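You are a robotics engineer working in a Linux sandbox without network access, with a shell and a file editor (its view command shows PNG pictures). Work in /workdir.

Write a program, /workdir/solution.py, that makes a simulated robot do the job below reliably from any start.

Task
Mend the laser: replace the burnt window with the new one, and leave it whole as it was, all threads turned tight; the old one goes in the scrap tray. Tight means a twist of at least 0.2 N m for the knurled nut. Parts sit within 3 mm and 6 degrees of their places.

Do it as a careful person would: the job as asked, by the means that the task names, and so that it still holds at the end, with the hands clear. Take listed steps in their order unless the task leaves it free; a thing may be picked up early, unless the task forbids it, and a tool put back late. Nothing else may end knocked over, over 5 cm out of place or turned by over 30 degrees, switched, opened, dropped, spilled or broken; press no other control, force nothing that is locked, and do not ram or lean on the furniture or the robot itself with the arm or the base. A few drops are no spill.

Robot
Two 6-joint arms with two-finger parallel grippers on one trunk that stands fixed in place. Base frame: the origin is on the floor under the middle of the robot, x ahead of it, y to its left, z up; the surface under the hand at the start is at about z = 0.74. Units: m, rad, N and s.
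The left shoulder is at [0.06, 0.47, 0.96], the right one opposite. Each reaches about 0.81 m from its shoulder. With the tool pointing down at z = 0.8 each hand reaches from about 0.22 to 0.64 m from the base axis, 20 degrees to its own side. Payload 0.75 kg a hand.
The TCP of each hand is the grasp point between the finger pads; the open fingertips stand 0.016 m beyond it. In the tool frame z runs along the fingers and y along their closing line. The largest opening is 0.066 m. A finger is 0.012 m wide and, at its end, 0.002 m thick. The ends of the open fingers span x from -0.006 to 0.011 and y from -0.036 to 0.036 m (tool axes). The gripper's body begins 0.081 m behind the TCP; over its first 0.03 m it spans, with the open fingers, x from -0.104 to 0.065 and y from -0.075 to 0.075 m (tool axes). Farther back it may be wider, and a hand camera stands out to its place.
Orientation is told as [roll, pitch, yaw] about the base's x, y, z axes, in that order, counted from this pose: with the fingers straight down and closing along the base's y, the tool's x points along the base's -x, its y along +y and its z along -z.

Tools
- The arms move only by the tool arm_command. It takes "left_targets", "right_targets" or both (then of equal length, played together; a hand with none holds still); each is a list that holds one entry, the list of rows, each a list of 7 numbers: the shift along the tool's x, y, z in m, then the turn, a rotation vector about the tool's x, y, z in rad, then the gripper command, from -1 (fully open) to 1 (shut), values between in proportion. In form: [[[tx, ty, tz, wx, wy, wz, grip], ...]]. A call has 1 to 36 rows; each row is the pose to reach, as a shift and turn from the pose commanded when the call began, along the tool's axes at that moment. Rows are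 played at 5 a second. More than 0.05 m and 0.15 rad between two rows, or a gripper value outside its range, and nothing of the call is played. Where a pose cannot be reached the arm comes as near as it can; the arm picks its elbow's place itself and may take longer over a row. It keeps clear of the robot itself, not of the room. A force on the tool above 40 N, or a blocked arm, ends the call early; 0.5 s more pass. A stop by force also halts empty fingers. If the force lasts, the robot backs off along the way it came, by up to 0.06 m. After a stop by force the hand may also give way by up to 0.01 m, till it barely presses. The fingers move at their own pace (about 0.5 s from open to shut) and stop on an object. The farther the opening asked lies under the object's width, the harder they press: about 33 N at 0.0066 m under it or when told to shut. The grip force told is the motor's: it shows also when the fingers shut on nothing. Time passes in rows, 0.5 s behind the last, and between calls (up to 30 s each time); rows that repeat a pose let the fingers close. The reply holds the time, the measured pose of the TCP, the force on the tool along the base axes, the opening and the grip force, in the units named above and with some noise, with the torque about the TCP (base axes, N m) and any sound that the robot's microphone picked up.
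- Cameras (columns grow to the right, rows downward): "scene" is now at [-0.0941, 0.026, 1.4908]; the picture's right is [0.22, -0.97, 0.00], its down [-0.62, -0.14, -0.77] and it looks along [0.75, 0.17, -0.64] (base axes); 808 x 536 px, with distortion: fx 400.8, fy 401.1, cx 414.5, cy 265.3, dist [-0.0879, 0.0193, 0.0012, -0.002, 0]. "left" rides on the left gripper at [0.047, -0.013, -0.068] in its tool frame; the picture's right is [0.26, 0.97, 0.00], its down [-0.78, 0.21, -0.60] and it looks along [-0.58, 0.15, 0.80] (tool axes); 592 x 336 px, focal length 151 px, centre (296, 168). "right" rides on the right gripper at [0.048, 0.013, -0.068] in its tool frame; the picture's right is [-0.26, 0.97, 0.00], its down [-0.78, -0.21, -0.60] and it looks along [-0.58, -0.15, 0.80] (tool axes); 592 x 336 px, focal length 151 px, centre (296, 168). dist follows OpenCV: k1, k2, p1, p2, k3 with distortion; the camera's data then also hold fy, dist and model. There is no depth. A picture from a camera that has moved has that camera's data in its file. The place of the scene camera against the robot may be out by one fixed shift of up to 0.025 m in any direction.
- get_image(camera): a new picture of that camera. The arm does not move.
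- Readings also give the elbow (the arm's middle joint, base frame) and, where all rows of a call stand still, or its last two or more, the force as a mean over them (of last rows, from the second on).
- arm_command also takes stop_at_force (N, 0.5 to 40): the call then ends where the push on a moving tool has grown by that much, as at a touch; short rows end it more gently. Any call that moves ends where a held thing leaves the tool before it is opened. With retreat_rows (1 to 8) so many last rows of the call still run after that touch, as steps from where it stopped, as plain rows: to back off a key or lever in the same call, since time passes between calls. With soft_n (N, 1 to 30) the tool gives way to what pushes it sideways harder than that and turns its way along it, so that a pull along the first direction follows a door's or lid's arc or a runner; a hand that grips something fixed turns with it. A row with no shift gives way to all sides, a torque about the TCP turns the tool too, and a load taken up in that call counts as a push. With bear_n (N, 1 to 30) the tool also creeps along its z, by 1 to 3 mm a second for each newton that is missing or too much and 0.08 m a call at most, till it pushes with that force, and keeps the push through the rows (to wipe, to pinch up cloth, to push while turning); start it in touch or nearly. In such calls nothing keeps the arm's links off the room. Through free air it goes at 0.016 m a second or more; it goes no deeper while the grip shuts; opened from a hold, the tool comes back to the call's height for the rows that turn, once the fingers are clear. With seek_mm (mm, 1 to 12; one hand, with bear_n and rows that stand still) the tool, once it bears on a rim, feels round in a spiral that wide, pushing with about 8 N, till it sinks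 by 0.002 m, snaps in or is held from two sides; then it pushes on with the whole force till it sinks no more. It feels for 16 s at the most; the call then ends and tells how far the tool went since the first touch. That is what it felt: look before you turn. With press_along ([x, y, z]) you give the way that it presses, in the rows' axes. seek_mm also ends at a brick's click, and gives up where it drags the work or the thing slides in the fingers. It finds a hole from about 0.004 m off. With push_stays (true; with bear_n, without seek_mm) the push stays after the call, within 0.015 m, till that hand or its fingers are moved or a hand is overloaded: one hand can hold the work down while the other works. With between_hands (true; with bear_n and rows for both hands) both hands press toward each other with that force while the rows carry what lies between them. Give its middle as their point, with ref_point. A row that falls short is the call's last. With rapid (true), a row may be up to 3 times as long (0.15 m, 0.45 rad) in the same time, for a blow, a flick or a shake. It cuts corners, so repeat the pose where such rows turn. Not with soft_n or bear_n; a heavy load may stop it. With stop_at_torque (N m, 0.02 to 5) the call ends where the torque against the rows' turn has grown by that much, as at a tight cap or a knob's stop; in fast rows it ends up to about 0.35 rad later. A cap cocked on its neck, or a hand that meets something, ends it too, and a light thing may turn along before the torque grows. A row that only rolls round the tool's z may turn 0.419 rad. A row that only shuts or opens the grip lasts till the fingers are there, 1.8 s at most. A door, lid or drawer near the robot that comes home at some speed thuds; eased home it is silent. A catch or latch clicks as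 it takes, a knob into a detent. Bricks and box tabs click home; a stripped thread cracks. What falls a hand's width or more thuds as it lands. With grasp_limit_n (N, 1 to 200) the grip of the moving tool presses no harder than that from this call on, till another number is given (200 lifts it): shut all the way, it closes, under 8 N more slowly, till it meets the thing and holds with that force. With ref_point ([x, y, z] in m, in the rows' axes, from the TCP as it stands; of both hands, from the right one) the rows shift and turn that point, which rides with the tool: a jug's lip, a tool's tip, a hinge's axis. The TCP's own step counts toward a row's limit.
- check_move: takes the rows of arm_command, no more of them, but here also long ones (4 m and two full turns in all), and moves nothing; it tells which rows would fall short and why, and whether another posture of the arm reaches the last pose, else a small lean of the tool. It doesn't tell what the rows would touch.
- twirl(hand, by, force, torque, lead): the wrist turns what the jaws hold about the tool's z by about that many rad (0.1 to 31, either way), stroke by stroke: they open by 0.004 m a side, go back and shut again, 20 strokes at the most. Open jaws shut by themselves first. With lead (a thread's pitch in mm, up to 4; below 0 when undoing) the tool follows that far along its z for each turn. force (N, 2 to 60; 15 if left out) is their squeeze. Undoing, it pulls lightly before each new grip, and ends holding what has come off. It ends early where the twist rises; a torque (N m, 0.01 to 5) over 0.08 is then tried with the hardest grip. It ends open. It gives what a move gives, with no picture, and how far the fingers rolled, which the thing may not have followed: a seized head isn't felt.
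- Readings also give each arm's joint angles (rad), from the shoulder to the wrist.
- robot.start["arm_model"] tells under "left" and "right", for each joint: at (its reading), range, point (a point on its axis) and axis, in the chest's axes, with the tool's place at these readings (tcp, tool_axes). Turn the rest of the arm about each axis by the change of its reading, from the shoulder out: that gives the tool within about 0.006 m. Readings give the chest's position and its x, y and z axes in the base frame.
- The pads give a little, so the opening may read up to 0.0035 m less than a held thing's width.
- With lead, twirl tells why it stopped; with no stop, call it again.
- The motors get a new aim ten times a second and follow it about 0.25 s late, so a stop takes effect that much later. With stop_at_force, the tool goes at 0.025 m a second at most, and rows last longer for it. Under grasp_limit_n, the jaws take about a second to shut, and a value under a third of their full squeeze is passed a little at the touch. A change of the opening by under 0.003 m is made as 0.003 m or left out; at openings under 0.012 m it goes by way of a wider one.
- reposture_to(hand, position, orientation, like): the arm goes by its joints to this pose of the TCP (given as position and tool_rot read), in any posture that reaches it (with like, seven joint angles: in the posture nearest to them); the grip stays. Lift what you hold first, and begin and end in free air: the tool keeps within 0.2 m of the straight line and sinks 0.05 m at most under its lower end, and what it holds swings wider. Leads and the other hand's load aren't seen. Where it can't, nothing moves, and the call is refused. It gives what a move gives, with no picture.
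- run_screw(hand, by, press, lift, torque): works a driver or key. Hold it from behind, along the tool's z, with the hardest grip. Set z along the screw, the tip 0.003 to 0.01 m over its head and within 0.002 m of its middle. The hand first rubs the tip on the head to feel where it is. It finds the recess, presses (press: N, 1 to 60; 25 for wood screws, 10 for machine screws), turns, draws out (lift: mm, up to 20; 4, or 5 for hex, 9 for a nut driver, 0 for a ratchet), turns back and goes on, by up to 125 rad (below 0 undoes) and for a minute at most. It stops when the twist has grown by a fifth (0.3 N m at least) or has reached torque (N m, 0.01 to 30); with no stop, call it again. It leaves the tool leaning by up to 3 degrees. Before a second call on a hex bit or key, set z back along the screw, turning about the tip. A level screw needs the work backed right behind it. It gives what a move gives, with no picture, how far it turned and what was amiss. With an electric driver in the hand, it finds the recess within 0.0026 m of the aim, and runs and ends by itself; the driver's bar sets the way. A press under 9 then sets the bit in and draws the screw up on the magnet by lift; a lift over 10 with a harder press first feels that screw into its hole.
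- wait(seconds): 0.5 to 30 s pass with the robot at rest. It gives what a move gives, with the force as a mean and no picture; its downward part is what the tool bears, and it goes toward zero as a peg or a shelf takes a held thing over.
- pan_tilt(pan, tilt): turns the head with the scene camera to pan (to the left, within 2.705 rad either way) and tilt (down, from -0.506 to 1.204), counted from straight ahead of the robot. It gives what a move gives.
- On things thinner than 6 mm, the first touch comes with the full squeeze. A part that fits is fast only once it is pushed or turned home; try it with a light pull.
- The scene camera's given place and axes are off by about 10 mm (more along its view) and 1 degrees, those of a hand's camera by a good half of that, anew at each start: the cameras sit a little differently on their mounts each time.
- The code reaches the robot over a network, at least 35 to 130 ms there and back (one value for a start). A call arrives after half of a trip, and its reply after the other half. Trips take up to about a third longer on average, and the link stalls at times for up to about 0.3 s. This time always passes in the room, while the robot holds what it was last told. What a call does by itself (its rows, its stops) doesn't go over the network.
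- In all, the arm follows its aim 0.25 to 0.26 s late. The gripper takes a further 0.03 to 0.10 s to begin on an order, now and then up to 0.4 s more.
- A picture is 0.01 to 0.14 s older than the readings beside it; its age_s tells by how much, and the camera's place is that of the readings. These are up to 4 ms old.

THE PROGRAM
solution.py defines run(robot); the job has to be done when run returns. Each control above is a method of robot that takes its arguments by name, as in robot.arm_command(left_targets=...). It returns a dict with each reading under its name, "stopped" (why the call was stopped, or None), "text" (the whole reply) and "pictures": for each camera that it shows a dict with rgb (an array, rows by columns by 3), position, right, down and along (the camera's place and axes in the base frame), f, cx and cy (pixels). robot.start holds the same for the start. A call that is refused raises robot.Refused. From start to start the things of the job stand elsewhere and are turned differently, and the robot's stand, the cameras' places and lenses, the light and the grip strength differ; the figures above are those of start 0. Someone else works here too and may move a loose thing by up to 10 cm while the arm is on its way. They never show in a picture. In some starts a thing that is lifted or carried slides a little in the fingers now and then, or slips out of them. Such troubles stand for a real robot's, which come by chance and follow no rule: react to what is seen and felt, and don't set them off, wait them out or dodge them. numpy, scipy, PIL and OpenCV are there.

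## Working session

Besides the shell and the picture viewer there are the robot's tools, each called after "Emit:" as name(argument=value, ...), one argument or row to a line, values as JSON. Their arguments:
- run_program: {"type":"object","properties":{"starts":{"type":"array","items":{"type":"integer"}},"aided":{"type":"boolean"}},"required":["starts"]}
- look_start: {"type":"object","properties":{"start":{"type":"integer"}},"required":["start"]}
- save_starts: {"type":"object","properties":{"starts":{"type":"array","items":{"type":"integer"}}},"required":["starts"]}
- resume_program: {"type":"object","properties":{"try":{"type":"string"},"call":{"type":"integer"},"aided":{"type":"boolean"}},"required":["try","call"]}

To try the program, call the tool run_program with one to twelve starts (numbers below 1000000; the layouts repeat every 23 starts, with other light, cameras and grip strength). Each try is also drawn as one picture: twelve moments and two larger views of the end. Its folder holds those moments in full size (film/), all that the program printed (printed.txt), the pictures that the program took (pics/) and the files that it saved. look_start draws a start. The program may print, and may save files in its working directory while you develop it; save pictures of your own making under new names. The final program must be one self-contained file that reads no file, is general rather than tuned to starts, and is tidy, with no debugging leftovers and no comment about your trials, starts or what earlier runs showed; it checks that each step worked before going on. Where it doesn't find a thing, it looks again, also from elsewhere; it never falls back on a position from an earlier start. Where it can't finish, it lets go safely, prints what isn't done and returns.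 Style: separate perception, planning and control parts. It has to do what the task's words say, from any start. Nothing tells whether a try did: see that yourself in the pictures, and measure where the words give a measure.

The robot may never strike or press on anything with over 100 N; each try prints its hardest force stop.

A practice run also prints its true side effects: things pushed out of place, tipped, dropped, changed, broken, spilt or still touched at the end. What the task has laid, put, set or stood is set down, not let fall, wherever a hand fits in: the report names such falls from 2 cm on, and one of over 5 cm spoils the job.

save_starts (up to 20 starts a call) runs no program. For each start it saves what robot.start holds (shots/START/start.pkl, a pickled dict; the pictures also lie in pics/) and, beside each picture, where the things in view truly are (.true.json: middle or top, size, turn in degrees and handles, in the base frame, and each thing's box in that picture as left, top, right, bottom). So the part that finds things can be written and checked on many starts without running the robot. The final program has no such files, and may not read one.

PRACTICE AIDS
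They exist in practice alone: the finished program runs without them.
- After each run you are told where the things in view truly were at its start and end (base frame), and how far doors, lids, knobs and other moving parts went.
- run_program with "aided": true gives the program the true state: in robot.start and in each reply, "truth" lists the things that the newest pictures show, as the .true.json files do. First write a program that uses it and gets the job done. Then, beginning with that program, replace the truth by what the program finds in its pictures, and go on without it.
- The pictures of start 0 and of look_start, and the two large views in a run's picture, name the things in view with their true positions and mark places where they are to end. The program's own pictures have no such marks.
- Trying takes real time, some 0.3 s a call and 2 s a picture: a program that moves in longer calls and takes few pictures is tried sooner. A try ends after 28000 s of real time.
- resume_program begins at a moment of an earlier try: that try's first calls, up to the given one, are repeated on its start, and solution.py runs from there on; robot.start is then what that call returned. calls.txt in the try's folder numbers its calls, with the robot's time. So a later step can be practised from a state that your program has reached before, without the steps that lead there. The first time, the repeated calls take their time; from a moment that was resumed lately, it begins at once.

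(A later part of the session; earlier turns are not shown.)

```bash
cd /workdir && cat dev/src/d_survey.py
```

```text
# ======================================================================
# Perception: finding things by their colour, and the cameras on the hands
# ======================================================================

class Overview:
    """A view laid out on a level grid, its colours taken relative to the table's; masks hide places from it."""

    STEP = 3 * MM
    CORNER = np.array([0.15, -0.6])
    CELLS = np.stack(np.meshgrid(np.arange(190), np.arange(420), indexing="ij"), -1) * STEP + CORNER
    # Beyond these cells are the leaflet, with its pictures of the parts, and the next table.
    WORKPLACE = (CELLS[..., 0] < 0.62) & (abs(CELLS[..., 1]) < 0.54)
    RIM = 11 * MM

    def __init__(self, view, masks=()):
        self.view, self.masks = view, masks
        self.logs = np.log(cv2.GaussianBlur(view.rgb.astype(np.float32), (0, 0), 0.6) + 8)
        self.table = np.zeros(3, np.float32)
        colours, seen = self.layer(0)
        lit = seen & (abs(self.CELLS - (0.42, 0)) < (0.2, 0.5)).all(axis=2) & (colours[..., 2] > np.log(45))
        if lit.any():
            self.table = np.median(colours[lit], axis=0)

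    def sample(self, points):
        """Redness, blueness and brightness at rows of points, and which are in sight."""
        at = self.view.project(points).astype(np.float32)
        r, g, b = cv2.split(cv2.remap(self.logs, at[..., 0], at[..., 1], cv2.INTER_LINEAR))
        seen = self.view.shows(points.reshape(-1, 3), self.masks).reshape(r.shape)
        return np.dstack([r - g, b - g, (r + g + b) / 3]) - self.table, seen

    def layer(self, height):
        return self.sample(np.dstack([self.CELLS, np.full(self.CELLS.shape[:2], TABLE_Z + height)]))

    def bare_table(self):
        """Which cells show nothing but the table."""
        colours, seen = self.layer(0)
        return seen & bare(cv2.blur(colours, (3, 3)))

    def patch(self, T, half, height):
        """The colours seen on a level patch of a thing."""
        points = grid(np.linspace(-half[0], half[0], 9), np.linspace(-half[1], half[1], 15), [height])
        colours, seen = self.sample(carry(T, points)[None])
        return colours[seen]

    def shows(self, kind, T):
        """Whether the colour of that kind shows at a pose. On its edge, a plate may show it on the crest alone."""
        patches = [self.patch(T, np.array(kind.half) * 0.7, kind.level)]
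        if kind is not NUT and on_edge(T):
            middle = thickness(kind) / 2
            crest = pose((np.copysign(PLATE_X, T[2, 0]), 0, middle), turn((0, np.pi / 2, 0)))
            patches.append(self.patch(T @ crest, (0.5 * middle, 0.7 * PLATE_Y), 0))
        return any(len(colours) > 10 and kind.colour(colours).mean() > 0.4 for colours in patches)

    def is_clear(self, T):
        """Whether a window shows the green of clear glass, not soot."""
        colours = self.patch(T, (6 * MM, 6 * MM), WINDOW.height)
        return len(colours) > 10 and glassy(colours).mean() > 0.5

    def shows_fitting(self, T):
        """Whether a brass fitting of the air jet block shows right under the nearer end of a nozzle."""
        end = np.copysign(FITTING_Y, carry(inverse(T), self.view.camera[:3, 3])[1])
        colours = self.patch(T @ pose((0, end, 0)), (2.5 * MM, 1.5 * MM), FITTING_Z)
        return len(colours) > 10 and brass(colours).mean() > 0.25

    def novelty(self, earlier, height):
        """How much each cell differs both from its surroundings and from an earlier overview, soft shadows aside."""
        now, before = (overview.layer(height)[0] * (2, 2, 1) for overview in (self, earlier))
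        details = [np.linalg.norm(layer - cv2.blur(layer, (21, 21)), axis=2) for layer in (now, now - before)]
        return ramp(np.minimum(*details), 0.08, 0.24)

    def search(self, kind, height=0.0, count=4, least=0.4, earlier=None):
        """The poses at which a patch of that kind's outline stands out, the best first.

        It stands out by its colour, or by being new since an earlier overview.
        """
        colours, seen = self.layer(height + kind.level)
        match = kind.colour(colours) if earlier is None else self.novelty(earlier, height + kind.level)
        match, seen = (match * seen).astype(np.float32), seen.astype(np.float32)
        spill = min(kind.level, kind.height - kind.level)
        reach = int(np.hypot(*np.add(kind.half, spill + self.RIM)) / self.STEP)
        around = np.stack(np.mgrid[-reach:reach + 1, -reach:reach + 1], -1) * self.STEP
        yaws = [0.0] if kind is NUT else np.arange(-90, 90, 5) * DEG
        merits = []
        for yaw in yaws:
            local = around @ turn(UP * yaw)[:2, :2]
            beyond = np.linalg.norm(local, axis=2) - NUT_RADIUS if kind is NUT else (abs(local) - kind.half).max(axis=2)
            inner = ramp(beyond, self.STEP / 2, -self.STEP / 2)
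            rim = ramp(beyond, 0, 2 * spill) * (beyond < spill + self.RIM)
            means = []
            for mask, share in ((inner, 0.6), (rim, 0.5)):
                mask = (mask / mask.sum()).astype(np.float32)
                means.append(cv2.filter2D(match, -1, mask) / np.maximum(cv2.filter2D(seen, -1, mask), share))
            merits.append(means[0] - 1.5 * means[1])
        merit, best_yaw = np.max(merits, axis=0) * self.WORKPLACE, np.argmax(merits, axis=0)
        found = []
        while len(found) < count and merit.max() > least:
            cell = np.unravel_index(merit.argmax(), merit.shape)
            found.append(level_pose((*self.CELLS[cell], TABLE_Z + height), yaws[best_yaw[cell]]))
            merit[np.linalg.norm(self.CELLS - self.CELLS[cell], axis=2) < kind.half[1] + self.RIM] = 0
        return found

    def centred(self, kind, guess):
        """A level guess, moved to the middle of the patch of colour around it and turned along that."""
        colours, seen = self.layer(guess[2, 3] - TABLE_Z + 18 * MM)
        cells = self.CELLS[seen & (kind.colour(colours) > 0.5)]
        for _ in range(4):
            near = cells[(abs((cells - guess[:2, 3]) @ guess[:2, :2]) < np.add(kind.half, 0.018)).all(axis=1)]
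            if len(near) < 10:
                break
            across = np.linalg.eigh(np.cov(near.T))[1][:, 0]
            guess = level_pose((*near.mean(axis=0), guess[2, 3]), np.arctan2(across[1], across[0]))
        return guess


def fit_thing(view, shape, T, doubt, tries=4, least=0.55):
    """The pose of a thing that is expected at T, or None if it does not show there."""
    fit = Fit(view, [(shape, T)], T, doubt, tries)
    return fit.motion @ T if fit.score > least and fit.count >= 20 else None


def fit_loose(view, kind, T, doubt, tries, marks=20):
    """How well a loose part shows near T with at least so many marks, and its pose; doubt is told in level axes."""
    shape = FALLEN_NUT if kind is NUT and not upright(T) else kind.shape
    fit = Fit(view, [(shape, T)], level_pose(carry(T, UP * kind.level), yaw_of(T)), doubt, tries)
    return fit.score * (fit.count >= marks), fit.motion @ T


def follow(view, part, distance, angle):
    """Brings the pose of a loose part up to date; tells whether it showed near the old one."""
    kind, tipping = part.kind, 0.01 if part.kind in (NUT, TRAY) else 0.04
    # A nut is too small to tell its distance. In a flat line of sight, an error of pitch shows as one of height.
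    flatness = 1 - unit(view.camera[:3, 3] - part.pose[:3, 3])[2] ** 2
    height = max(MM if kind is NUT else 3 * MM, distance * flatness)
    score, seen = fit_loose(view, kind, part.pose, [tipping, tipping, angle, distance, distance, height], 8)
    # A nut may mirror the table, so its outline alone will do if that fits well.
    coloured = kind is TRAY or kind is NUT and score > 0.62 or Overview(view).shows(kind, seen)
    if score < (0.4 if kind is NUT else 0.46) or not coloured:
        return False
    part.pose = seen
    return True


def attitudes(kind):
    """The ways in which a part may have come to rest."""
    if kind is NUT:
        lying = [level_pose((0, 0, 0), yaw) @ resting(NUT, (tilt, 0, 0))
                 for tilt, yaw in grid((PROPPED, np.pi / 2), np.arange(0, 360, 30) * DEG)]
        return [resting(NUT, (0, 0, 0)), resting(NUT, (np.pi, 0, 0))] + lying
    rolls = (0.35, 0.75, 1.2, np.pi / 2) + (2.08,) * (kind is NOZZLE)
    spins = [(0, roll, 0) for roll in rolls] + [(pitch, 0, 0) for pitch in (0.2, 0.55)]
    return [resting(kind, (0, 0, 0))] + [resting(kind, way * np.array(spin)) for spin in spins for way in (1, -1)]


def leanings(kind, laser):
    """Poses of a plate that stands on its end and leans on the laser."""
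    sides = [(yaw, 0, PLATE_Y) for yaw in (0, np.pi)] + [(-np.pi / 2, x, PLATE_X) for x in (-0.04, 0, 0.04)]
    return [laser @ pose(axes=turn(UP * yaw)) @ pose((x, -y - 0.035, 0)) @ resting(kind, (1.1, 0, 0))
            for yaw, x, y in sides]


def lies_over(point, half, T):
    """Whether a point is over the oblong with that half outline about a pose."""
    return (abs(carry(inverse(T), point)[:2]) < half).all()


def fit_fallen(view, part, guess, laser, flats):
    """The likeliest poses of a part that has come to rest anyhow near a level guess, each after its score.

    A nut may lie on one of the flats, each given by half its outline, its height and its pose.
    """
    # The corners of steel flats have a nut's colour and size.
    masks = [([Box(*half, 0, NUT.level + MM)], T) for half, _, T in flats if part.kind is NUT]
    overview, kind = Overview(view, masks), part.kind
    near = [T for T in overview.search(kind, guess[2, 3] - TABLE_Z) if apart(T, guess) < 0.045]
    guess = min(near, key=lambda T: apart(T, guess), default=guess)
    if kind is NUT:
        grounds = {max([guess[2, 3]] + [TABLE_Z + top for half, top, T in flats if lies_over(point, half, T)])
                   for point in ring_marks(guess[:3, 3], 8 * MM, 6)[0]}
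        doubt = [0.03, 0.03, 0.15, 4 * MM, 4 * MM, 3 * MM]
        fits = [fit_loose(view, kind, pose((*guess[:2, 3], ground)) @ A, doubt, 4, 40)
                for ground in grounds for A in attitudes(kind)]
    else:
        middle, doubt = overview.centred(kind, guess), [0.09, 0.15, 0.08, 7 * MM, 10 * MM, 6 * MM]
        starts = [middle @ resting(kind, (0, 0, 0))] if near else []
        starts += [(guess if near and not on_edge(A) else middle) @ A for A in attitudes(kind)]
        starts += [guess @ A for A in attitudes(kind) if abs(A[2, 0]) > 0.99]
        fits = [fit_loose(view, kind, start, doubt, 6, 50) for start in starts]
        fits += [fit_loose(view, kind, start, [0.12, 0.08, 0.15, 8 * MM, 12 * MM, 3 * MM], 10, 50)
                 for start in leanings(kind, laser) if apart(start, guess) < 0.08]

    def likely(score, T):
        foot = np.r_[carry(T, UP * kind.level)[:2], lowest(kind, T) + 4 * MM]
        stands = kind is not NUT and tilt_of(T) > 0.9
        sunk = foot[2] < TABLE_Z - 10 * MM or not stands and clearance([(BODY[:3], laser)], foot[None]) < 0
        if sunk or score < (0.4 if kind is NUT else 0.5):
            return False
        if kind is NUT:
            return foot[2] < TABLE_Z + 0.04 or lies_over(foot, (PLATE_X, PLATE_Y), laser)
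        return overview.shows(kind, T) and (not part.clean or stands or overview.is_clear(T))
    return sorted((fit for fit in fits if likely(*fit)), key=lambda fit: -fit[0])[:5]


def agreement(views, T):
    """How well a nut at about T shows in all of several views, each of which may be a little off."""
    pivot, doubt = level_pose(carry(T, UP * NUT.level)), [0.02, 0.02, 0.05, 4 * MM, 4 * MM, 2 * MM]
    fits = [Fit(view, [(FALLEN_NUT, T)], pivot, doubt) for view in views]
    # The few marks of an upright nut also fit one that stands on its head, so that one gets a start.
    return np.mean([fit.score if fit.count >= 30 else 0.45 for fit in fits]) + 0.08 * (tilt_of(T) > 2.5)


def suspects(view, earlier, part, others, heights, last):
    """Level poses at which a view shows what may be a part, each with the trust it earns: 1 where it plainly lies so.

    others are the things known to be elsewhere. What has a nut's size and is new
    since an earlier view comes first, then good likenesses near the last known
    place, at any of the heights. Faint ones count too: a plate on its edge shows
    little. Nothing is plain where a hand has already failed to pick it up.
    """
    view.screens += swollen(others, 4 * MM)
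    overview, kind = Overview(view), part.kind
    found = [(0.0, pose(last[:3, 3]), 0.0)] if kind is NUT and last[2, 3] < TABLE_Z + 0.01 else []
    fresh = overview.search(kind, least=0.45, earlier=Overview(earlier)) if earlier and kind is NUT else []
    for height in heights:
        for guess in overview.search(kind, height, 1 if kind is TRAY else 4, 0.4 if kind in (NUT, TRAY) else 0.22):
            score, T = fit_loose(view, kind, guess, [0.03, 0.04, 0.08, 6 * MM, 6 * MM, 3 * MM], 6)
            plain = kind is not NUT and score > (0.4 if kind is TRAY else 0.58) and tilt_of(T) < 0.14 and not height
            plain = plain and (kind is not WINDOW or overview.is_clear(T) == part.clean)
            plain = plain and all(apart(T, tool) > 0.03 for tool in part.tried)
            guess = level_pose((*T[:2, 3], TABLE_Z), yaw_of(T)) if plain else guess
            found.append((apart(guess, last) - 0.3 * score - plain, guess, float(plain)))
    found.sort(key=lambda suspect: suspect[0])
    return [(guess, 0.1) for guess in fresh] + [suspect[1:] for suspect in found]


def unchanged(view, earlier, part, T, share=0.7):
    """Whether that share of a part's place at T is in sight, and looks as in an earlier view, if there is one."""
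    points = carry(T, part.underside + UP * part.kind.level)
    x, y = np.round(view.project(points[view.shows(points)])).astype(int).T
    if earlier is None or len(x) < share * len(points):
        return False
    return (abs(view.tone[y, x] - earlier.tone[y, x]).max(axis=1) > 0.08).mean() < 0.1


class Scout:
    """The scene camera, set right by the laser."""

    def __init__(self, robot):
        self.robot, self.error = robot, np.eye(4)

    def view(self):
        picture = self.robot.get_image(camera="scene")["pictures"]["scene"]
        return View(picture, self.error @ camera_pose(picture), [PLATFORM])

    def find_laser(self, things, seat):
        """The pose of the whole laser, given in its own frame with the seat of its nozzle."""
        for pan in (0.0, 0.3, -0.3):
            self.robot.pan_tilt(pan=pan, tilt=0.82)
            view = self.view()
            for guess in Overview(view).search(NOZZLE, seat[2, 3]):
                guess = guess @ inverse(seat)
                fit = Fit(view, [(shape, guess @ T) for shape, T in things], guess,
                          [0.01, 0.01, 0.06, 10 * MM, 7 * MM, 10 * MM], 6)
                if fit.score > 0.58:
                    seen = fit.motion @ guess
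                    laser = level_pose((*seen[:2, 3], TABLE_Z), yaw_of(seen))
                    self.error = laser @ inverse(seen) @ self.error
                    return laser
        raise Trouble("the laser is not in sight")


class Eye:
    """The camera on a hand. Its fingers tell how it is mounted, the laser where the hand truly is."""

    def __init__(self, robot, arm):
        self.robot, self.arm, self.mount = robot, arm, None

    def _picture(self):
        return self.robot.get_image(camera=self.arm.side)["pictures"][self.arm.side]

    def calibrate(self):
        picture = self._picture()
        view = View(picture, inverse(self.arm.reading) @ camera_pose(picture))
        fit = FingerFit(view, self.arm.opening, [0.006] * 3 + [4 * MM, 4 * MM, 10 * MM])
        if fit.score > 0.75:
            self.mount = inverse(fit.motion) @ view.camera
        return self.mount is not None

    def view(self):
        tool = self.arm.tool
        return View(self._picture(), tool @ self.mount, [(finger_shape(max(self.arm.opening, 0)), tool), PLATFORM])

    def sight(self, view, things, angle, distance, tries=3, height=None):
        """Corrects the arm's pose by things whose places are known; tells whether they showed."""
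        tool = self.arm.tool
        fit = Fit(view, things, pose(tool[:3, 3]), [angle] * 3 + [distance, distance, height or distance], tries)
        if fit.score < 0.55 or fit.count < 15:
            return False
        self.arm.believe(inverse(fit.motion) @ tool)
        view.correct(inverse(fit.motion))
        return True
```

View /workdir/runs/077_start507/film.png

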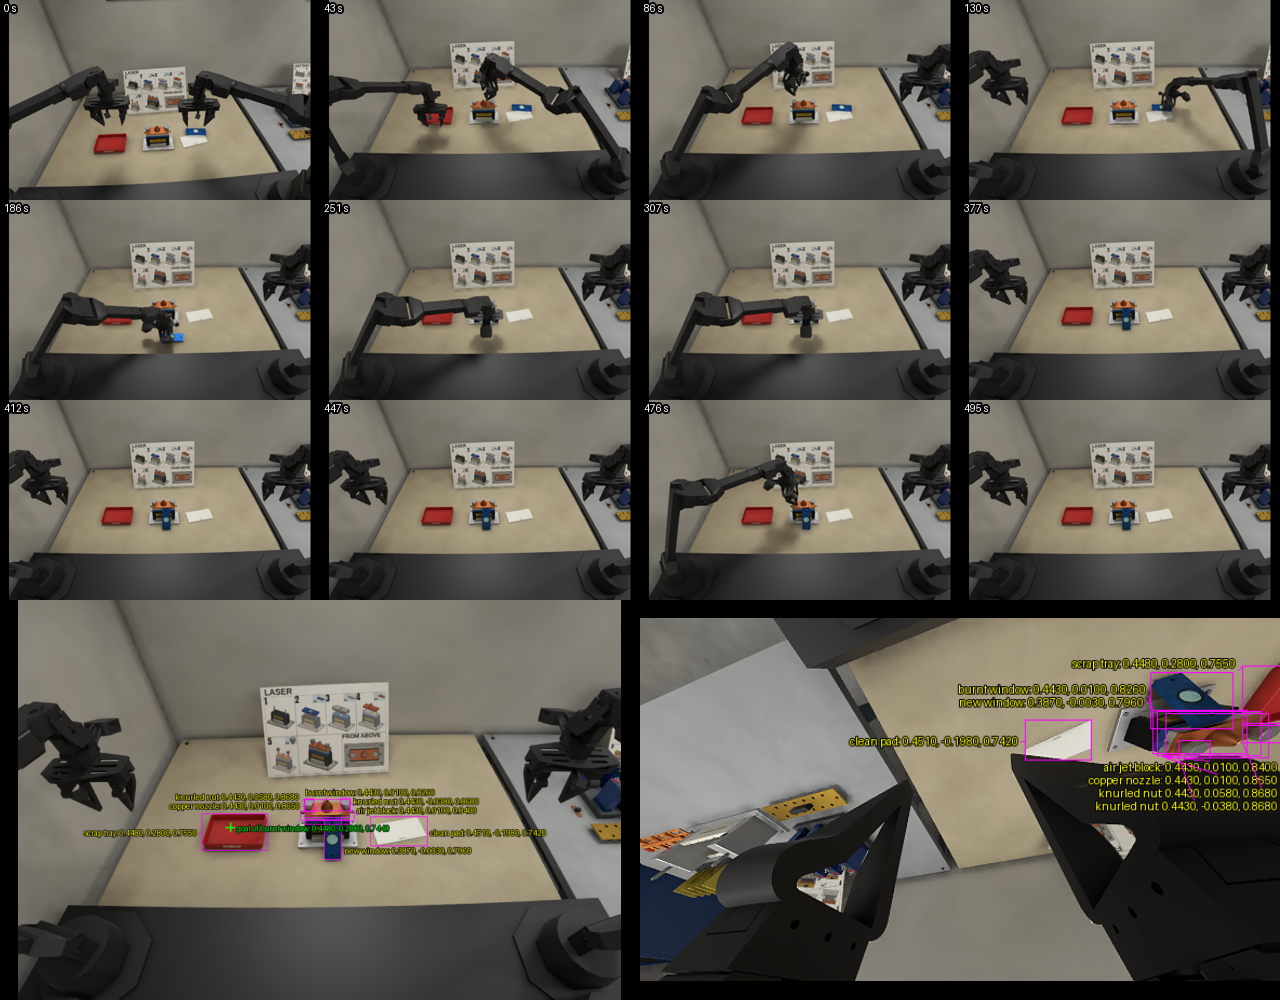

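```bash
cd /workdir && grep -n -v "^#" runs/077_start507/log.txt | cut -c1-170 | tail -75
```

```text
259:   fit 0.60 161 [1.4 0.4 2.5] [ 1.2 -3.9 -0.1]
260:   fit 0.40 98 [ 0.2  0.4 -8.5] [ 6.4 -2.3 -0.8]
261:   fit 0.27 161 [0.2 0.1 1.3] [ 3.5 13.   2.4]
262:= search new window [409.   -3.2 740. ] [ 0.   0.  89.2] []
264:PRINT believed [409.   -3.2 740. ] [ 0.   0.  89.2] grip False
265:PRINT Could not yet stage: no hand can get at the new window.
267:-- RECOVER state12_158
273:   fit 0.79 554 [ 0.  -0.   0.1] [ 0.5 -0.1  0.8]
274:  sight True twist [ 0.1  0.1 -1.1] offset [ 0.2 -0.4 -0.5]
275:   fit 0.36 116 [-0.1  0.2 -0.1] [ 0.8  0.4 -0.5]
276:  seated False
284:   fit 0.70 150 [-0.1  2.5  0.3] [-7.5  3.6 -0.9]
285:= search scrap tray [444.8 285.5 740. ] [0.  0.  0.3] []
287:   fit 0.84 73 [1.  0.4 4.2] [  2.1 -25.    3.8]
288:   fit 0.65 161 [-1.3  0.  -2.1] [-3.2 -7.  -2.6]
289:   fit 0.45 97 [ 0.7 -0.  -4.9] [  3.7 -12.1  -3. ]
290:   fit 0.29 161 [ 0.6 -0.1 -1.1] [-5.1 15.   2.6]
291:   fit 0.61 161 [ 1.4 -0.2 -2. ] [-3.5 -3.5 -0.9]
292:   fit 0.40 97 [ 0.6  0.2 -7.1] [ 4.8 -8.2 -1.8]
293:   fit 0.23 137 [ 0.2  0.2 -0.7] [-5.1 13.8  2.1]
294:= search new window [409.   -3.2 740. ] [ 0.   0.  89.2] []
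296:PRINT believed [409.   -3.2 740. ] [ 0.   0.  89.2] grip False
297:PRINT Could not yet stage: no hand can get at the new window.
299:-- RECOVER state12_173
305:   fit 0.79 555 [-0.  -0.  -0.1] [ 0.1 -0.1 -0.1]
306:  sight True twist [ 0.1  0.1 -1. ] offset [ 0.1 -0.3 -0.4]
307:   fit 0.38 116 [-0.2  0.1 -0. ] [ 0.8  0.1 -0.5]
308:  seated False
316:   fit 0.70 150 [-0.1  2.4  0.4] [-7.5  3.6 -0.9]
317:= search scrap tray [444.9 285.6 740. ] [0.  0.  0.4] []
319:   fit 0.83 73 [1.2 0.4 4.3] [  2.3 -27.6   4.1]
320:   fit 0.66 161 [-1.3  0.  -2.1] [-3.1 -7.1 -2.6]
321:   fit 0.45 92 [ 0.9 -0.2 -4.8] [ 4.  -7.3 -1.9]
322:   fit 0.30 161 [ 0.5  0.1 -1.2] [-5.1 14.8  2.5]
323:   fit 0.61 161 [ 1.4 -0.2 -2. ] [-3.5 -3.5 -0.9]
324:   fit 0.46 112 [ 0.1 -0.2 -9.3] [ 4.3 -1.6 -0.9]
325:   fit 0.24 137 [ 0.3  0.1 -0.7] [-5.2 14.   2.2]
326:= search new window [408.5  -3.1 740. ] [ 0.   0.  89.3] []
328:PRINT believed [408.5  -3.1 740. ] [ 0.   0.  89.3] grip False
329:PRINT Could not yet stage: no hand can get at the new window.
331:-- RECOVER state12_188
337:   fit 0.81 561 [-0. -0.  0.] [-0.4 -0.1 -0.3]
338:  sight True twist [ 0.1  0.2 -1. ] offset [ 0.5 -0.2 -0.1]
339:   fit 0.46 144 [-0.3 -0.  -0.1] [ 0.7  0.2 -0.5]
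340:  seated False
348:   fit 0.70 150 [-0.2  2.4  0.3] [-7.5  3.5 -1. ]
349:= search scrap tray [444.9 285.5 740. ] [0.  0.  0.3] []
351:   fit 0.84 73 [1.  0.4 4.2] [  2.1 -25.1   3.8]
352:   fit 0.65 161 [-1.3 -0.  -2.1] [-3.2 -7.  -2.6]
353:   fit 0.48 109 [ 0.6 -0.2 -4.8] [ 3.8 -9.6 -2.5]
354:   fit 0.30 161 [ 0.4  0.1 -1.3] [-5.2 15.1  2.5]
355:   fit 0.60 161 [1.4 0.5 2.6] [ 1.3 -4.   0. ]
356:   fit 0.39 97 [ 0.2  0.4 -8.6] [ 6.4 -2.5 -0.8]
357:   fit 0.27 161 [0.2 0.3 1.2] [ 3.5 12.   2.2]
358:= search new window [409.   -3.2 740. ] [ 0.   0.  89.2] []
360:PRINT believed [409.   -3.2 740. ] [ 0.   0.  89.2] grip False
361:PRINT Could not yet stage: no hand can get at the new window.
363:-- RECOVER state12_203
369:   fit 0.79 557 [ 0. -0.  0.] [ 0.   0.3 -0.1]
370:  sight True twist [ 0.1  0.2 -1.1] offset [ 0.4 -0.6  0. ]
371:   fit 0.40 116 [-0.1  0.1 -0. ] [ 0.7  0.1 -0.4]
372:  seated False
380:   fit 0.70 150 [-0.   2.6  0.3] [-7.5  3.6 -0.9]
381:= search scrap tray [444.8 285.6 740. ] [0.  0.  0.3] []
383:   fit 0.83 73 [1.2 0.4 4.2] [  2.3 -27.6   4.1]
384:   fit 0.64 161 [-1.1  0.1 -2.1] [-3.1 -6.9 -2.6]
385:   fit 0.43 96 [ 0.7  0.  -4.2] [  2.9 -11.7  -2.9]
386:   fit 0.29 161 [ 0.3 -0.1 -1. ] [-5.1 14.4  2.4]
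387:   fit 0.60 161 [1.4 0.4 2.6] [ 1.3 -4.  -0. ]
388:   fit 0.42 117 [ 0.4 -0.1 -7.1] [  4.6 -13.1  -2.6]
389:   fit 0.24 161 [-0.1  0.2  0.8] [ 3.7 -3.8 -0.5]
390:= search new window [408.5  -3.2 740. ] [ 0.   0.  89.2] []
392:PRINT believed [408.5  -3.2 740. ] [ 0.   0.  89.2] grip False
393:PRINT FAILED no hand can get at the new window
396:== END real=395
```

```bash
cd /workdir && cat dev/src/h_job.py
```

```text
# ======================================================================
# The job
# ======================================================================

class Job:
    """Takes the steps in their order, and takes one again when it has not worked out."""

    TRIES = 8

    def __init__(self, robot):
        self.robot, self.bench, self.scout = robot, Bench(), Scout(robot)
        self.hands = [Hand(robot, side, self.bench) for side in ("left", "right")]
        bench = self.bench
        self.steps = [
            ("lay the new window ready", self.lay_ready, bench.new),
            *((f"take off the {part.name}", self.take_off, part) for part in (*bench.nuts, bench.nozzle, bench.block)),
            ("put the burnt window into the scrap tray", self.scrap, bench.burnt),
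            *((f"put on the {part.name}", self.put_on, part) for part in (bench.new, bench.block, bench.nozzle)),
            *((f"screw the {nut.name} tight", self.screw_on, nut) for nut in bench.nuts),
            ("leave the burnt window in the scrap tray", self.check_scrap, bench.burnt)]

    def run(self):
        try:
            self.prepare()
            while self.steps:
                self.persist(*self.steps[0])
                self.steps.pop(0)
            print("The laser is mended, and the burnt window lies in the scrap tray.")
        except Exception as trouble:  # Whatever it is, the hands still have to let go safely.
            print(f"Stopped: {trouble}. Not done: " + "; ".join(step[0] for step in self.steps) + ".")
        for hand in self.hands:
            self.clear_away(hand)

    # ---- knowing where things are

    def prepare(self):
        bench = self.bench
        for hand in self.hands:
            hand.arm.anchor()
            hand.rest()
        bench.place_laser(self.scout.find_laser(bench.laser_things(), bench.nozzle.seat))
        first = self.fitter(bench.nozzle)
        for hand in sorted(self.hands, key=lambda hand: hand is first):
            hand.calibrate()
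            self.alone(hand).get_bearings()
        shift = pose((*-first.arm.offset[:2], 0))
        bench.place_laser(shift @ bench.laser)
        self.scout.error = shift @ self.scout.error
        for hand in self.hands:
            hand.arm.believe(shift @ hand.arm.tool)
        for part in (bench.tray, bench.new):
            self.search(part)

    def survey(self):
        for hand in self.hands:
            hand.rest()
        view = self.scout.view()
        self.bench.bare = Overview(view).bare_table()
        return view

    def hand_views(self, part, P, heights):
        """Views of a place from the empty hands, the nearer one first."""
        for hand in self.nearest_first(P):
            for T in () if hand.load else self.bench.hovers(hand.arm, part, P, heights):
                yield self.alone(hand).look_from(T)

    def views(self, part, last):
        """The hands' views of the last known place of a part, and of those hidden from the scene camera."""
        x, y = self.bench.laser[:2, 3]
        places = [last[:2, 3], (0.26, 0.15), (0.26, -0.15),
                  (x + 0.07, y - 0.12), (x + 0.07, y + 0.13), (0.4, 0.42), (0.4, -0.42)]
        for P in sorted((pose((*place, TABLE_Z)) for place in places), key=lambda P: apart(P, last)):
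            yield from itertools.islice(self.hand_views(part, P, (0.2, 0.26)), 1)

    def inspect(self, part, guess):
        """How surely a part lies near a guess, in whatever way, and its pose. A nut has to show in two views."""
        bench, views, fits, best = self.bench, [], [], (0.0, None)
        for view in itertools.islice(self.hand_views(part, guess, (0.1, 0.15, 0.22)), 3):
            view.screens += bench.things(part)
            views.append(view)
            found = fit_fallen(view, part, guess, bench.laser, bench.flats(part))
            fits += [(score, bench.supported(T)) for score, T in found if not bench.is_taken(part, T)]
            best = max(((agreement(views, T) if part.kind is NUT else score, T) for score, T in fits),
                       key=lambda fit: fit[0], default=best)
            if best[0] > 0.74 and len(views) > (part.kind is NUT):
                break
        return best

    def search(self, part, last=None):
        """Finds out where a part lies; one that was lost over the laser may lie on top of that."""
        bench, inspected = self.bench, []
        heights = (0, bench.stack, STUD_TOP) if last is not None and apart(last, bench.laser) < 0.12 else (0,)
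        last, scene, best = bench.laser if last is None else last, self.survey(), (0.5, None)
        for view in itertools.chain([scene], self.views(part, last)):
            earlier = part.without if view is scene else None
            for guess, trust in suspects(view, earlier, part, bench.things(part, bench.tray), heights, last):
                in_the_air = guess[2, 3] > TABLE_Z and apart(guess, bench.laser) > 0.075
                known = trust < 1 and any(np.linalg.norm(gap(guess, other)[0]) < 0.02 for other in inspected)
                if in_the_air or known or unchanged(scene, part.without, part, guess, 0.1 if view is scene else 0.7):
                    continue
                score, seen = self.inspect(part, guess) if trust < 1 else (0.0, guess)
                failures = sum(apart(guess, tool) < 0.04 for tool in part.tried)
                best = max(best, (score + trust - 0.03 * failures, seen), key=lambda fit: fit[0])
                inspected.append(guess)
                if best[0] > 0.72:
                    break
            if best[0] > 0.6:
                break
        if best[1] is None:
            raise Trouble(f"the {part.name} is nowhere to be seen")
        part.pose = best[1]

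    # ---- who does what

    def nearest_first(self, P):
        return sorted(self.hands, key=lambda hand: hand.arm.chain.radius(P) - 0.02 * hand.sign)

    def fitter(self, part):
        """The hand that is nearest to a part's seat."""
        return self.nearest_first(self.bench.seat(part))[0]

    def alone(self, hand):
        for other in self.hands:
            if other is not hand:
                other.rest()
        return hand

    def holder(self, part):
        return next((hand for hand in self.hands if hand.load is part), None)

    def laser_grip(self, part, P):
        """A grip on a part at P with which its fitter can also put it on the studs."""
        return next(self.bench.grips(self.fitter(part).arm, part, P, self.bench.suits_laser), None)

    def any_grip(self, part, P, suits=lambda part, grip: True):
        """A hand that can get at a part at P, and its grip: the nearer one, unless the other turns a nut farther."""
        choices = [(hand, grip) for hand in self.nearest_first(P)
                   for grip in itertools.islice(self.bench.grips(hand.arm, part, P, suits), 1)]
        return min(choices, key=lambda choice: round(least_tilt(part.kind, choice[1])), default=None)

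    def ways_out(self, part):
        """Ways to get a part out of a tight place: a hand, its move and the plan for that."""
        bench = self.bench
        for hand in self.nearest_first(part.pose):
            if part.kind is NUT:
                attitude = resting(NUT, turn_of(part.pose[:3, :3]))
                for grip in itertools.islice(bench.pinches(hand.arm, part), 1):
                    yield from ((hand, Hand.shunt, grip, spot) for spot in self.parking(hand, part, grip, attitude))
            elif on_edge(part.pose):
                yield from ((hand, Hand.topple, *plan) for plan in bench.topples(hand.arm, part))
            else:
                for press, shift, opening in bench.drags(hand.arm, part):
                    if self.any_grip(part, shifted(part.pose, 0.7 * shift)):
                        yield hand, Hand.drag, press, shift, opening

    def draw_out(self, part):
        """Moves a nut, pushes a plate over or draws it aside, so that a hand can get at it; False if none can."""
        for hand, move, *plan in self.ways_out(part):
            move(self.alone(hand), part, *plan)
            self.search(part, part.pose)
            return True
        return False

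    def make_room(self, part):
        """Puts a neighbour of a part elsewhere; False if there is none that can be moved."""
        for other in self.bench.beside(part):
            if self.any_grip(other, other.pose) or next(self.ways_out(other), None):
                self.persist(f"move the {other.name} out of the way", self.set_aside, other)
                return True
        return False

    def get_hold(self, part):
        """The hand that holds a part, after picking it up if need be."""
        for _ in range(6):
            if self.holder(part):
                return self.holder(part)
            choice, remedies = self.any_grip(part, part.pose), [self.draw_out, self.make_room]
            if part.kind is not NUT and on_edge(part.pose):
                remedies.reverse()  # It needs room to fall.
            if choice:
                self.alone(choice[0]).pick(part, choice[1])
            elif not any(remedy(part) for remedy in remedies):
                raise Trouble(f"no hand can get at the {part.name}")
        raise Trouble(f"no hand gets a hold of the {part.name}")

    def reserved(self):
        """The spots that the heavy plates will need when they come off."""
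        bench, taken = self.bench, []
        for plate in (plate for plate in (bench.nozzle, bench.block) if plate.seated):
            fitter = self.fitter(plate)
            spots = bench.spots(fitter.arm, plate, plate_grip(plate.kind, fitter.sign), taken)
            taken = taken + [(plate.half, spot) for spot in itertools.islice(spots, 1)]
        return taken

    def leads_on(self, part, P):
        """Whether its fitter can take a part from P, or the next grip there turns a fallen nut a stage farther."""
        def turns(_, grip):
            return least_tilt(NUT, grip) < tilt_of(P) - 0.9
        if upright(P):
            return self.laser_grip(part, P) is not None
        return self.any_grip(part, P, turns) is not None and turns(part, self.any_grip(part, P)[1])

    def parking(self, hand, part, grip, attitude):
        """Spots where a hand can put a part down in an attitude, and from which the job can go on."""
        for reserved in (self.reserved(), []):
            for spot in self.bench.spots(hand.arm, part, grip, reserved, self.fitter(part) is not hand, attitude):
                if self.leads_on(part, settled(spot)):
                    yield spot

    def park(self, hand):
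        """Sets a hand's load down on the table, as upright as it can."""
        part, grip = hand.load, hand.laying_grip
        for attitude in ways_down(part.kind, grip):
            for spot in self.parking(hand, part, grip, attitude):
                return hand.lay(spot)
        raise Trouble(f"there is no room for the {part.name}")

    def move(self, part):
        """Takes a loose part to a spot with room around it."""
        self.park(self.get_hold(part))
        if not upright(part.pose):
            self.search(part, part.pose)

    def set_aside(self, part):
        """Moves a part, if possible by its fitter, who needs no spot between the arms for it."""
        if self.is_ready(part):
            self.fetch(part)
        self.move(part)

    def is_ready(self, part):
        return self.bench.on_table(part) and self.laser_grip(part, part.pose) is not None

    def make_ready(self, part):
        """Moves a loose part by way of the table until its fitter can take it."""
        for _ in range(5):
            if not self.holder(part) and self.is_ready(part):
                return
            self.move(part)
        raise Trouble(f"the {part.name} lies awkwardly")

    def fetch(self, part):
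        """Gets a loose part into the hand that fits it."""
        fitter = self.fitter(part)
        for _ in range(4):
            if fitter.load is not part or not self.bench.suits_laser(part, inverse(fitter.hold)):
                self.make_ready(part)
                self.alone(fitter).pick(part, self.laser_grip(part, part.pose))
            if fitter.load is part:
                part.without = self.scout.view()
                return fitter
        raise Trouble(f"the fingers have no room at the {part.name}")

    # ---- the steps

    def lay_ready(self, part):
        """Moves a part within reach of its fitter, unless the whole laser is still in the way."""
        if self.holder(part) or self.any_grip(part, part.pose):
            self.make_ready(part)
        self.survey()

    def take_off(self, part):
        if part.seated:
            part.without, hand = self.scout.view(), self.alone(self.fitter(part))
            hand.unscrew(part) if part.kind is NUT else hand.lift_off(part)
        self.make_ready(part)

    def scrap(self, part):
        """Lays a part in the tray. One that has fallen into it is laid down anew, if the fingers fit in."""
        if part.seated:
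            part.fell = False
            self.alone(self.fitter(part)).lift_off(part)
        outside = self.holder(part) or not self.bench.in_tray(part)
        if outside or part.fell and len(part.tried) < 3 and self.any_grip(part, part.pose):
            self.get_hold(part).lay_in_tray()

    def put_on(self, part):
        if not part.seated:
            self.fetch(part).put_on()

    def screw_on(self, nut):
        if not nut.seated:
            self.fetch(nut).start_nut()
        twist = self.alone(self.fitter(nut)).tighten(nut)
        print(f"The {nut.name} is tight at {twist:.2f} N m.")

    def check_scrap(self, part):
        if not self.holder(part):
            self.search(self.bench.tray)
            self.search(part, part.pose)
        self.scrap(part)

    # ---- when a step has not worked out

    def persist(self, name, step, part):
        for attempt in range(self.TRIES):
            try:
                if attempt:
                    self.recover(part)
                return step(part)
            except (Trouble, self.robot.Refused) as trouble:
                if attempt == self.TRIES - 1:
                    raise
                print(f"Could not yet {name}: {trouble}.")

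    def recover(self, part):
        """Gets the hands into free air and finds out where the part is now."""
        bench, hand = self.bench, self.holder(part)
        if hand and hand.holds():
            if apart(hand.arm.tool @ hand.hold, bench.seat(part)) < 0.01 and part.kind is not NUT:
                hand.slide_off()
            part.seated, part.pose = False, None
            if apart(hand.arm.tool, bench.laser) > 0.1:
                self.search(bench.tray)
            return
        last, part.fell = (hand.arm.tool, True) if hand else (part.pose, part.fell)
        for hand in self.hands:
            hand.let_go()
            hand.rise()
        if last is None or apart(last, bench.laser) < 0.1:
            part.seated = self.alone(self.fitter(part)).sees_seated(part)
        if part.seated:
            part.pose = bench.seat(part)
        else:
            self.search(bench.tray)
            part.pose = last
            self.search(part, last)
            scene = self.survey()
            for other in bench.loose(part, bench.tray):
                if apart(other.pose, part.pose) < 0.2 and not unchanged(scene, part.without, other, other.pose):
                    with suppress(Trouble):
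                        self.search(other, other.pose)

    def clear_away(self, hand):
        """Sets down whatever is still held, and takes the hand away."""
        for move in (lambda: hand.holds() and self.park(hand), hand.let_go, hand.rest):
            try:
                move()
            except Exception as trouble:
                print(f"While clearing away: {trouble}.")


def run(robot):
    Job(robot).run()
```

```bash
cd /workdir && grep -n "tried" dev/src/*.py; grep -n -A14 "def is_taken\|^def clearance\|def things\|def laser_things\|def supported\|def on_table" dev/src/*.py | cut -d- -f2- | cut -c1-150; grep -n "underside\|^BODY" dev/src/*.py; grep -n -B2 -A8 "^BODY" dev/src/b_model.py; cat /tmp/r503.py; ls runs/077_start507/pics | tail -30
```

```text
dev/src/d_survey.py:228:            plain = plain and all(apart(T, tool) > 0.03 for tool in part.tried)
dev/src/e_plan.py:135:    view of the scene from a time when it was surely not on the table. tried
dev/src/e_plan.py:142:        self.pose, self.without, self.tried, self.fell, self.half_turns = None, None, [], False, 0
dev/src/e_plan.py:276:            return sum(apart(T, other) < 0.02 and T[:3, 0] @ other[:3, 0] > 0.85 for other in part.tried)
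dev/src/g_hand.py:210:        part.tried.append(part.pose @ grip)
dev/src/g_hand.py:242:        part.pose, part.tried, part.fell = None, [], False
dev/src/g_hand.py:360:        arm, goal = self.arm, shifted(self._over(part), UP * MM * len(part.tried))
dev/src/g_hand.py:372:            part.tried.append(goal)
dev/src/g_hand.py:382:        part.seated, part.pose, part.tried = False, None, []
dev/src/h_job.py:102:                failures = sum(apart(guess, tool) < 0.04 for tool in part.tried)
dev/src/h_job.py:273:        if outside or part.fell and len(part.tried) < 3 and self.any_grip(part, part.pose):
dev/src/a_geom.py:239:def clearance(things, points):
240-    """About how far the points keep from the hulls of (shape, pose) pairs."""
241-    return min(solid.clearance(carry(inverse(T), points)) for shape, T in things for solid in shape)
242-
243-
-
dev/src/e_plan.py:205:    def laser_things(self, *without):
206-        return [(BODY, self.laser)] + [(p.kind.shape, p.pose) for p in self._others(*without) if p.seated]
207-
208-    def buried(self):
209-        """The plates that lie under another one."""
210-        return sorted(self.plates, key=lambda plate: plate.seat[2, 3])[:-1]
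211-
dev/src/e_plan.py:212:    def things(self, *without):
213-        return [(BODY, self.laser)] + [(p.kind.bulk, p.pose) for p in self._others(*without)]
214-
215-    def solids(self, *without):
216-        return [(BODY_BULK, self.laser)] + [(p.kind.bulk, p.pose) for p in self._others(*without)]
217-
218-    def flats(self, part):
219-        """What a part may come to lie on: half the outline, the height and the pose of each."""
220-        plates = [plate for plate in self.loose(part, self.tray, *self.nuts) if upright(plate.pose)]
221-        return [(BASE_HALF, BASE_TOP, self.laser)] + [(p.kind.half, thickness(p.kind), p.pose) for p in plates]
222-
dev/src/e_plan.py:223:    def is_taken(self, part, T):
224-        """Whether another part is known to be where a part at T would have its middle."""
225-        middle = carry(T, [UP * part.kind.level])
226-        return any(clearance([(other.kind.bulk, other.pose)], middle) < 0 for other in self._others(part))
227-
dev/src/e_plan.py:228:    def supported(self, T):
229-        """A measured pose, set right onto the top of the laser if it lies about there."""
230-        rise = TABLE_Z + self.stack - T[2, 3]
231-        return shifted(T, UP * rise) if apart(T, self.laser) < 0.05 and tilt_of(T) < 0.1 and abs(rise) < 6 * MM else T
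232-
233-    def in_tray(self, part):
234-        return part.pose is not None and lies_over(part.pose[:3, 3], (0.04, 0.06), self.tray.pose)
235-
dev/src/e_plan.py:236:    def on_table(self, part):
237-        return part.pose is not None and upright(part.pose) and lowest(part.kind, part.pose) < TABLE_Z + 0.04
238-
239-    def hand_fits(self, arm, part, T, opening, margin):
240-        """Whether a hand can come to T along its own axis, touching nothing but the part."""
241-        palm, (low, high) = carry(T, PALM), self.AIRSPACE
242-        too_close = carry(arm.as_read(T), PALM)[:, 0].min() < low[0]
243-        if too_close or (palm[:, 1:] < low[1:]).any() or (palm > high - margin).any():
244-            return False
245-        return arm.reaches(T, stretch=0.588) and clearance(self.solids(part), approach(T, opening)) > margin
246-
247-    def neighbours(self, part, points):
248-        """The other loose things that come close to some points."""
249-        return [other for other in self.loose(part) if clearance([(other.kind.bulk, other.pose)], points) < self.CLOSE]
250-
dev/src/b_model.py:3:# underside, z up and y along its length.
dev/src/b_model.py:9:BODY_TOP, LASER_TOP = 80 * MM, 147 * MM
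dev/src/b_model.py:37:BODY = body_shape()
dev/src/b_model.py:40:BODY_BULK = BODY[:3] + [Hull(grid((-4 * MM, 4 * MM), (y - 4 * MM, y + 4 * MM), (BODY_TOP, STUD_TOP)), 0)
dev/src/b_model.py:75:# for; width: what the fingers read on it; tips: how far over its underside the fingertips hold it.
dev/src/d_survey.py:237:    points = carry(T, part.underside + UP * part.kind.level)
dev/src/e_plan.py:119:    """The tool's pose on a nut whose underside is at place, ready for a half turn; way +1 is clockwise.
dev/src/e_plan.py:144:        self.underside = grid(np.linspace(-1, 1, 4) * self.half[0], np.linspace(-1, 1, 9) * self.half[1], [0])
dev/src/e_plan.py:253:        outline = carry(part.pose, part.underside + UP * part.kind.level)
dev/src/e_plan.py:303:        flat = carry(level_pose((*crest[:2], TABLE_Z + 5 * MM), yaw_of(P)), part.underside)
dev/src/e_plan.py:315:        P, others, rim = part.pose, self.solids(part), carry(part.pose, part.underside)
dev/src/e_plan.py:371:            covered = places[:, None] + (part.underside @ turn(UP * (easy + swing)).T)[:, :2]
dev/src/g_hand.py:239:        under = PLATFORM_X + 0.012 - carry(self.arm.tool @ self.hold, part.underside)[:, 0].min()
dev/src/g_hand.py:317:        """The tool's pose that holds a plate over the studs, with its underside at a height."""
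dev/src/g_hand.py:500:        """Brings a nut over its stud; goal_at gives the tool's pose for a height of its underside."""
7-STUD_Y, STUD_TOP = 48 * MM, 126 * MM
8-THREAD_START = 121 * MM
9:BODY_TOP, LASER_TOP = 80 * MM, 147 * MM
10-PLATE_X, PLATE_Y = 22 * MM, 60 * MM
11-NUT_NECK, NUT_HEIGHT, NUT_RADIUS = 13 * MM, 25.6 * MM, 12.7 * MM
12-BASE_HALF, BASE_TOP = (49.2 * MM, 84.2 * MM), 9.6 * MM
13-TRAY_FLOOR = 4 * MM
14-FITTING_Y, FITTING_Z = 68.5 * MM, -7.4 * MM
15-
16-
17-def plate_shape(thickness, *extras):
--
35-
36-PLATFORM = ([Hull(grid((-0.3, PLATFORM_X), (-0.6, 0.6), (0.5, 0.86)), 0)], np.eye(4))
37:BODY = body_shape()
38-STUD_END = [Cone((0, 0), 0, 9.5 * MM, 3 * MM, counts=(10, 10, 8)),
39-            Cone((0, 0), 9.5 * MM, 11 * MM, 3 * MM, 1.8 * MM, counts=(1, 14, 1))]
40:BODY_BULK = BODY[:3] + [Hull(grid((-4 * MM, 4 * MM), (y - 4 * MM, y + 4 * MM), (BODY_TOP, STUD_TOP)), 0)
41-                        for y in (-STUD_Y, STUD_Y)]
42-
43-
44-# How well colours match; they come as redness, blueness and brightness against the table.
45-def red(colours):
46-    return ramp(colours[..., 0] + colours[..., 1], 0.4, 0.7) * ramp(colours[..., 0], 0.3, 0.5)
47-
48-
exec(open('/workdir/dev/rl.py').read())
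import time
start=pickle.load(open('/workdir/shots/503/start.pkl','rb'))
D='/workdir/runs/075_start503/pics/'
def P(n,c): 
    f=D+f'{n:03d}_{c}.png'
    return dict(json.load(open(f[:-3]+'json')),rgb=np.array(Image.open(f).convert('RGB')))
ns=sorted(int(os.path.basename(f).split('_')[0]) for f in glob.glob(D+'*_left.png'))
class R:
    start=start; Refused=KeyError
    def get_image(s,camera): return dict(pictures={camera:s.p})
    def pan_tilt(s,**k): pass
r=R(); job=Job(r); b=job.bench; h=job.hands[0]
nom=inverse(h.arm.reading)@camera_pose(start['pictures']['left'])
def at(n,op):
    r.p=P(n,'left'); h.arm.reading=camera_pose(r.p)@inverse(nom); h.arm.opening=op
at(ns[1],0.0661); print(ns[:4],h.eye.calibrate())
sc=job.scout
r.p=P(16,'scene'); L=sc.find_laser(b.laser_things(), b.nozzle.seat)
b.place_laser(pose((0.443,0.11,0.74))); sc.error=b.laser@inverse(L)@sc.error
for n_,p in zip(b.nuts,((0.502,0.249),(0.271,0.158))): n_.seated=False; n_.pose=pose((*p,0.74))
b.new.pose=level_pose((0.312,-0.013,0.74),-48*DEG); b.tray.pose=pose((0.448,0.38,0.74))
noz=b.nozzle; noz.seated=False; noz.pose=None
at(271,0.0661)
for k in range(3):
    v=h.eye.view(); print(h.eye.sight(v,b.laser_things(),0.05,0.009,tries=20), h.arm.offset*1000, turn_of(h.arm.twist)/DEG)
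def desc(T): return 'mid %s tilt %.0f z-az %.0f x-up %.2f low %.1f'%(carry(T,UP*0.018)*1000,tilt_of(T)/DEG,np.arctan2(T[1,2],T[0,2])/DEG,T[2,0],(lowest(NOZZLE,T)-TABLE_Z)*1000)
if __name__=='__main__':
  r.p=P(275,'scene'); v=sc.view()
  S=suspects(v,None,noz,b.things(noz,b.tray),(0,b.stack,STUD_TOP),pose((0.42,0.11,0.9)))
  for g,t in S: print('suspect',g[:3,3]*1000,yaw_of(g)/DEG,t)
  for g,seq in ((S[0][0],(279,282,287)),([g for g,t in S if g[2,3]<0.75][0],(297,303,310,415))):
    print('guess',g[:3,3]*1000)
    for n in seq:
        t0=time.time()
        at(n,0.0661); v=h._sight(0.01,6*MM,needed=False); v.screens+=b.things(noz)
        found=fit_fallen(v,noz,g,b.laser,b.flats(noz))
        print(n,'%.1fs'%(time.time()-t0),[('%.2f'%s,desc(T)) for s,T in found[:2]])
204_scene.json
204_scene.png
205_scene.json
205_scene.png
206_scene.json
206_scene.png
212_left.json
212_left.png
220_scene.json
220_scene.png
221_scene.json
221_scene.png
222_scene.json
222_scene.png
228_left.json
228_left.png
236_scene.json
236_scene.png
237_scene.json
237_scene.png
238_scene.json
238_scene.png
244_left.json
244_left.png
252_scene.json
252_scene.png
253_scene.json
253_scene.png
254_scene.json
254_scene.png
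```

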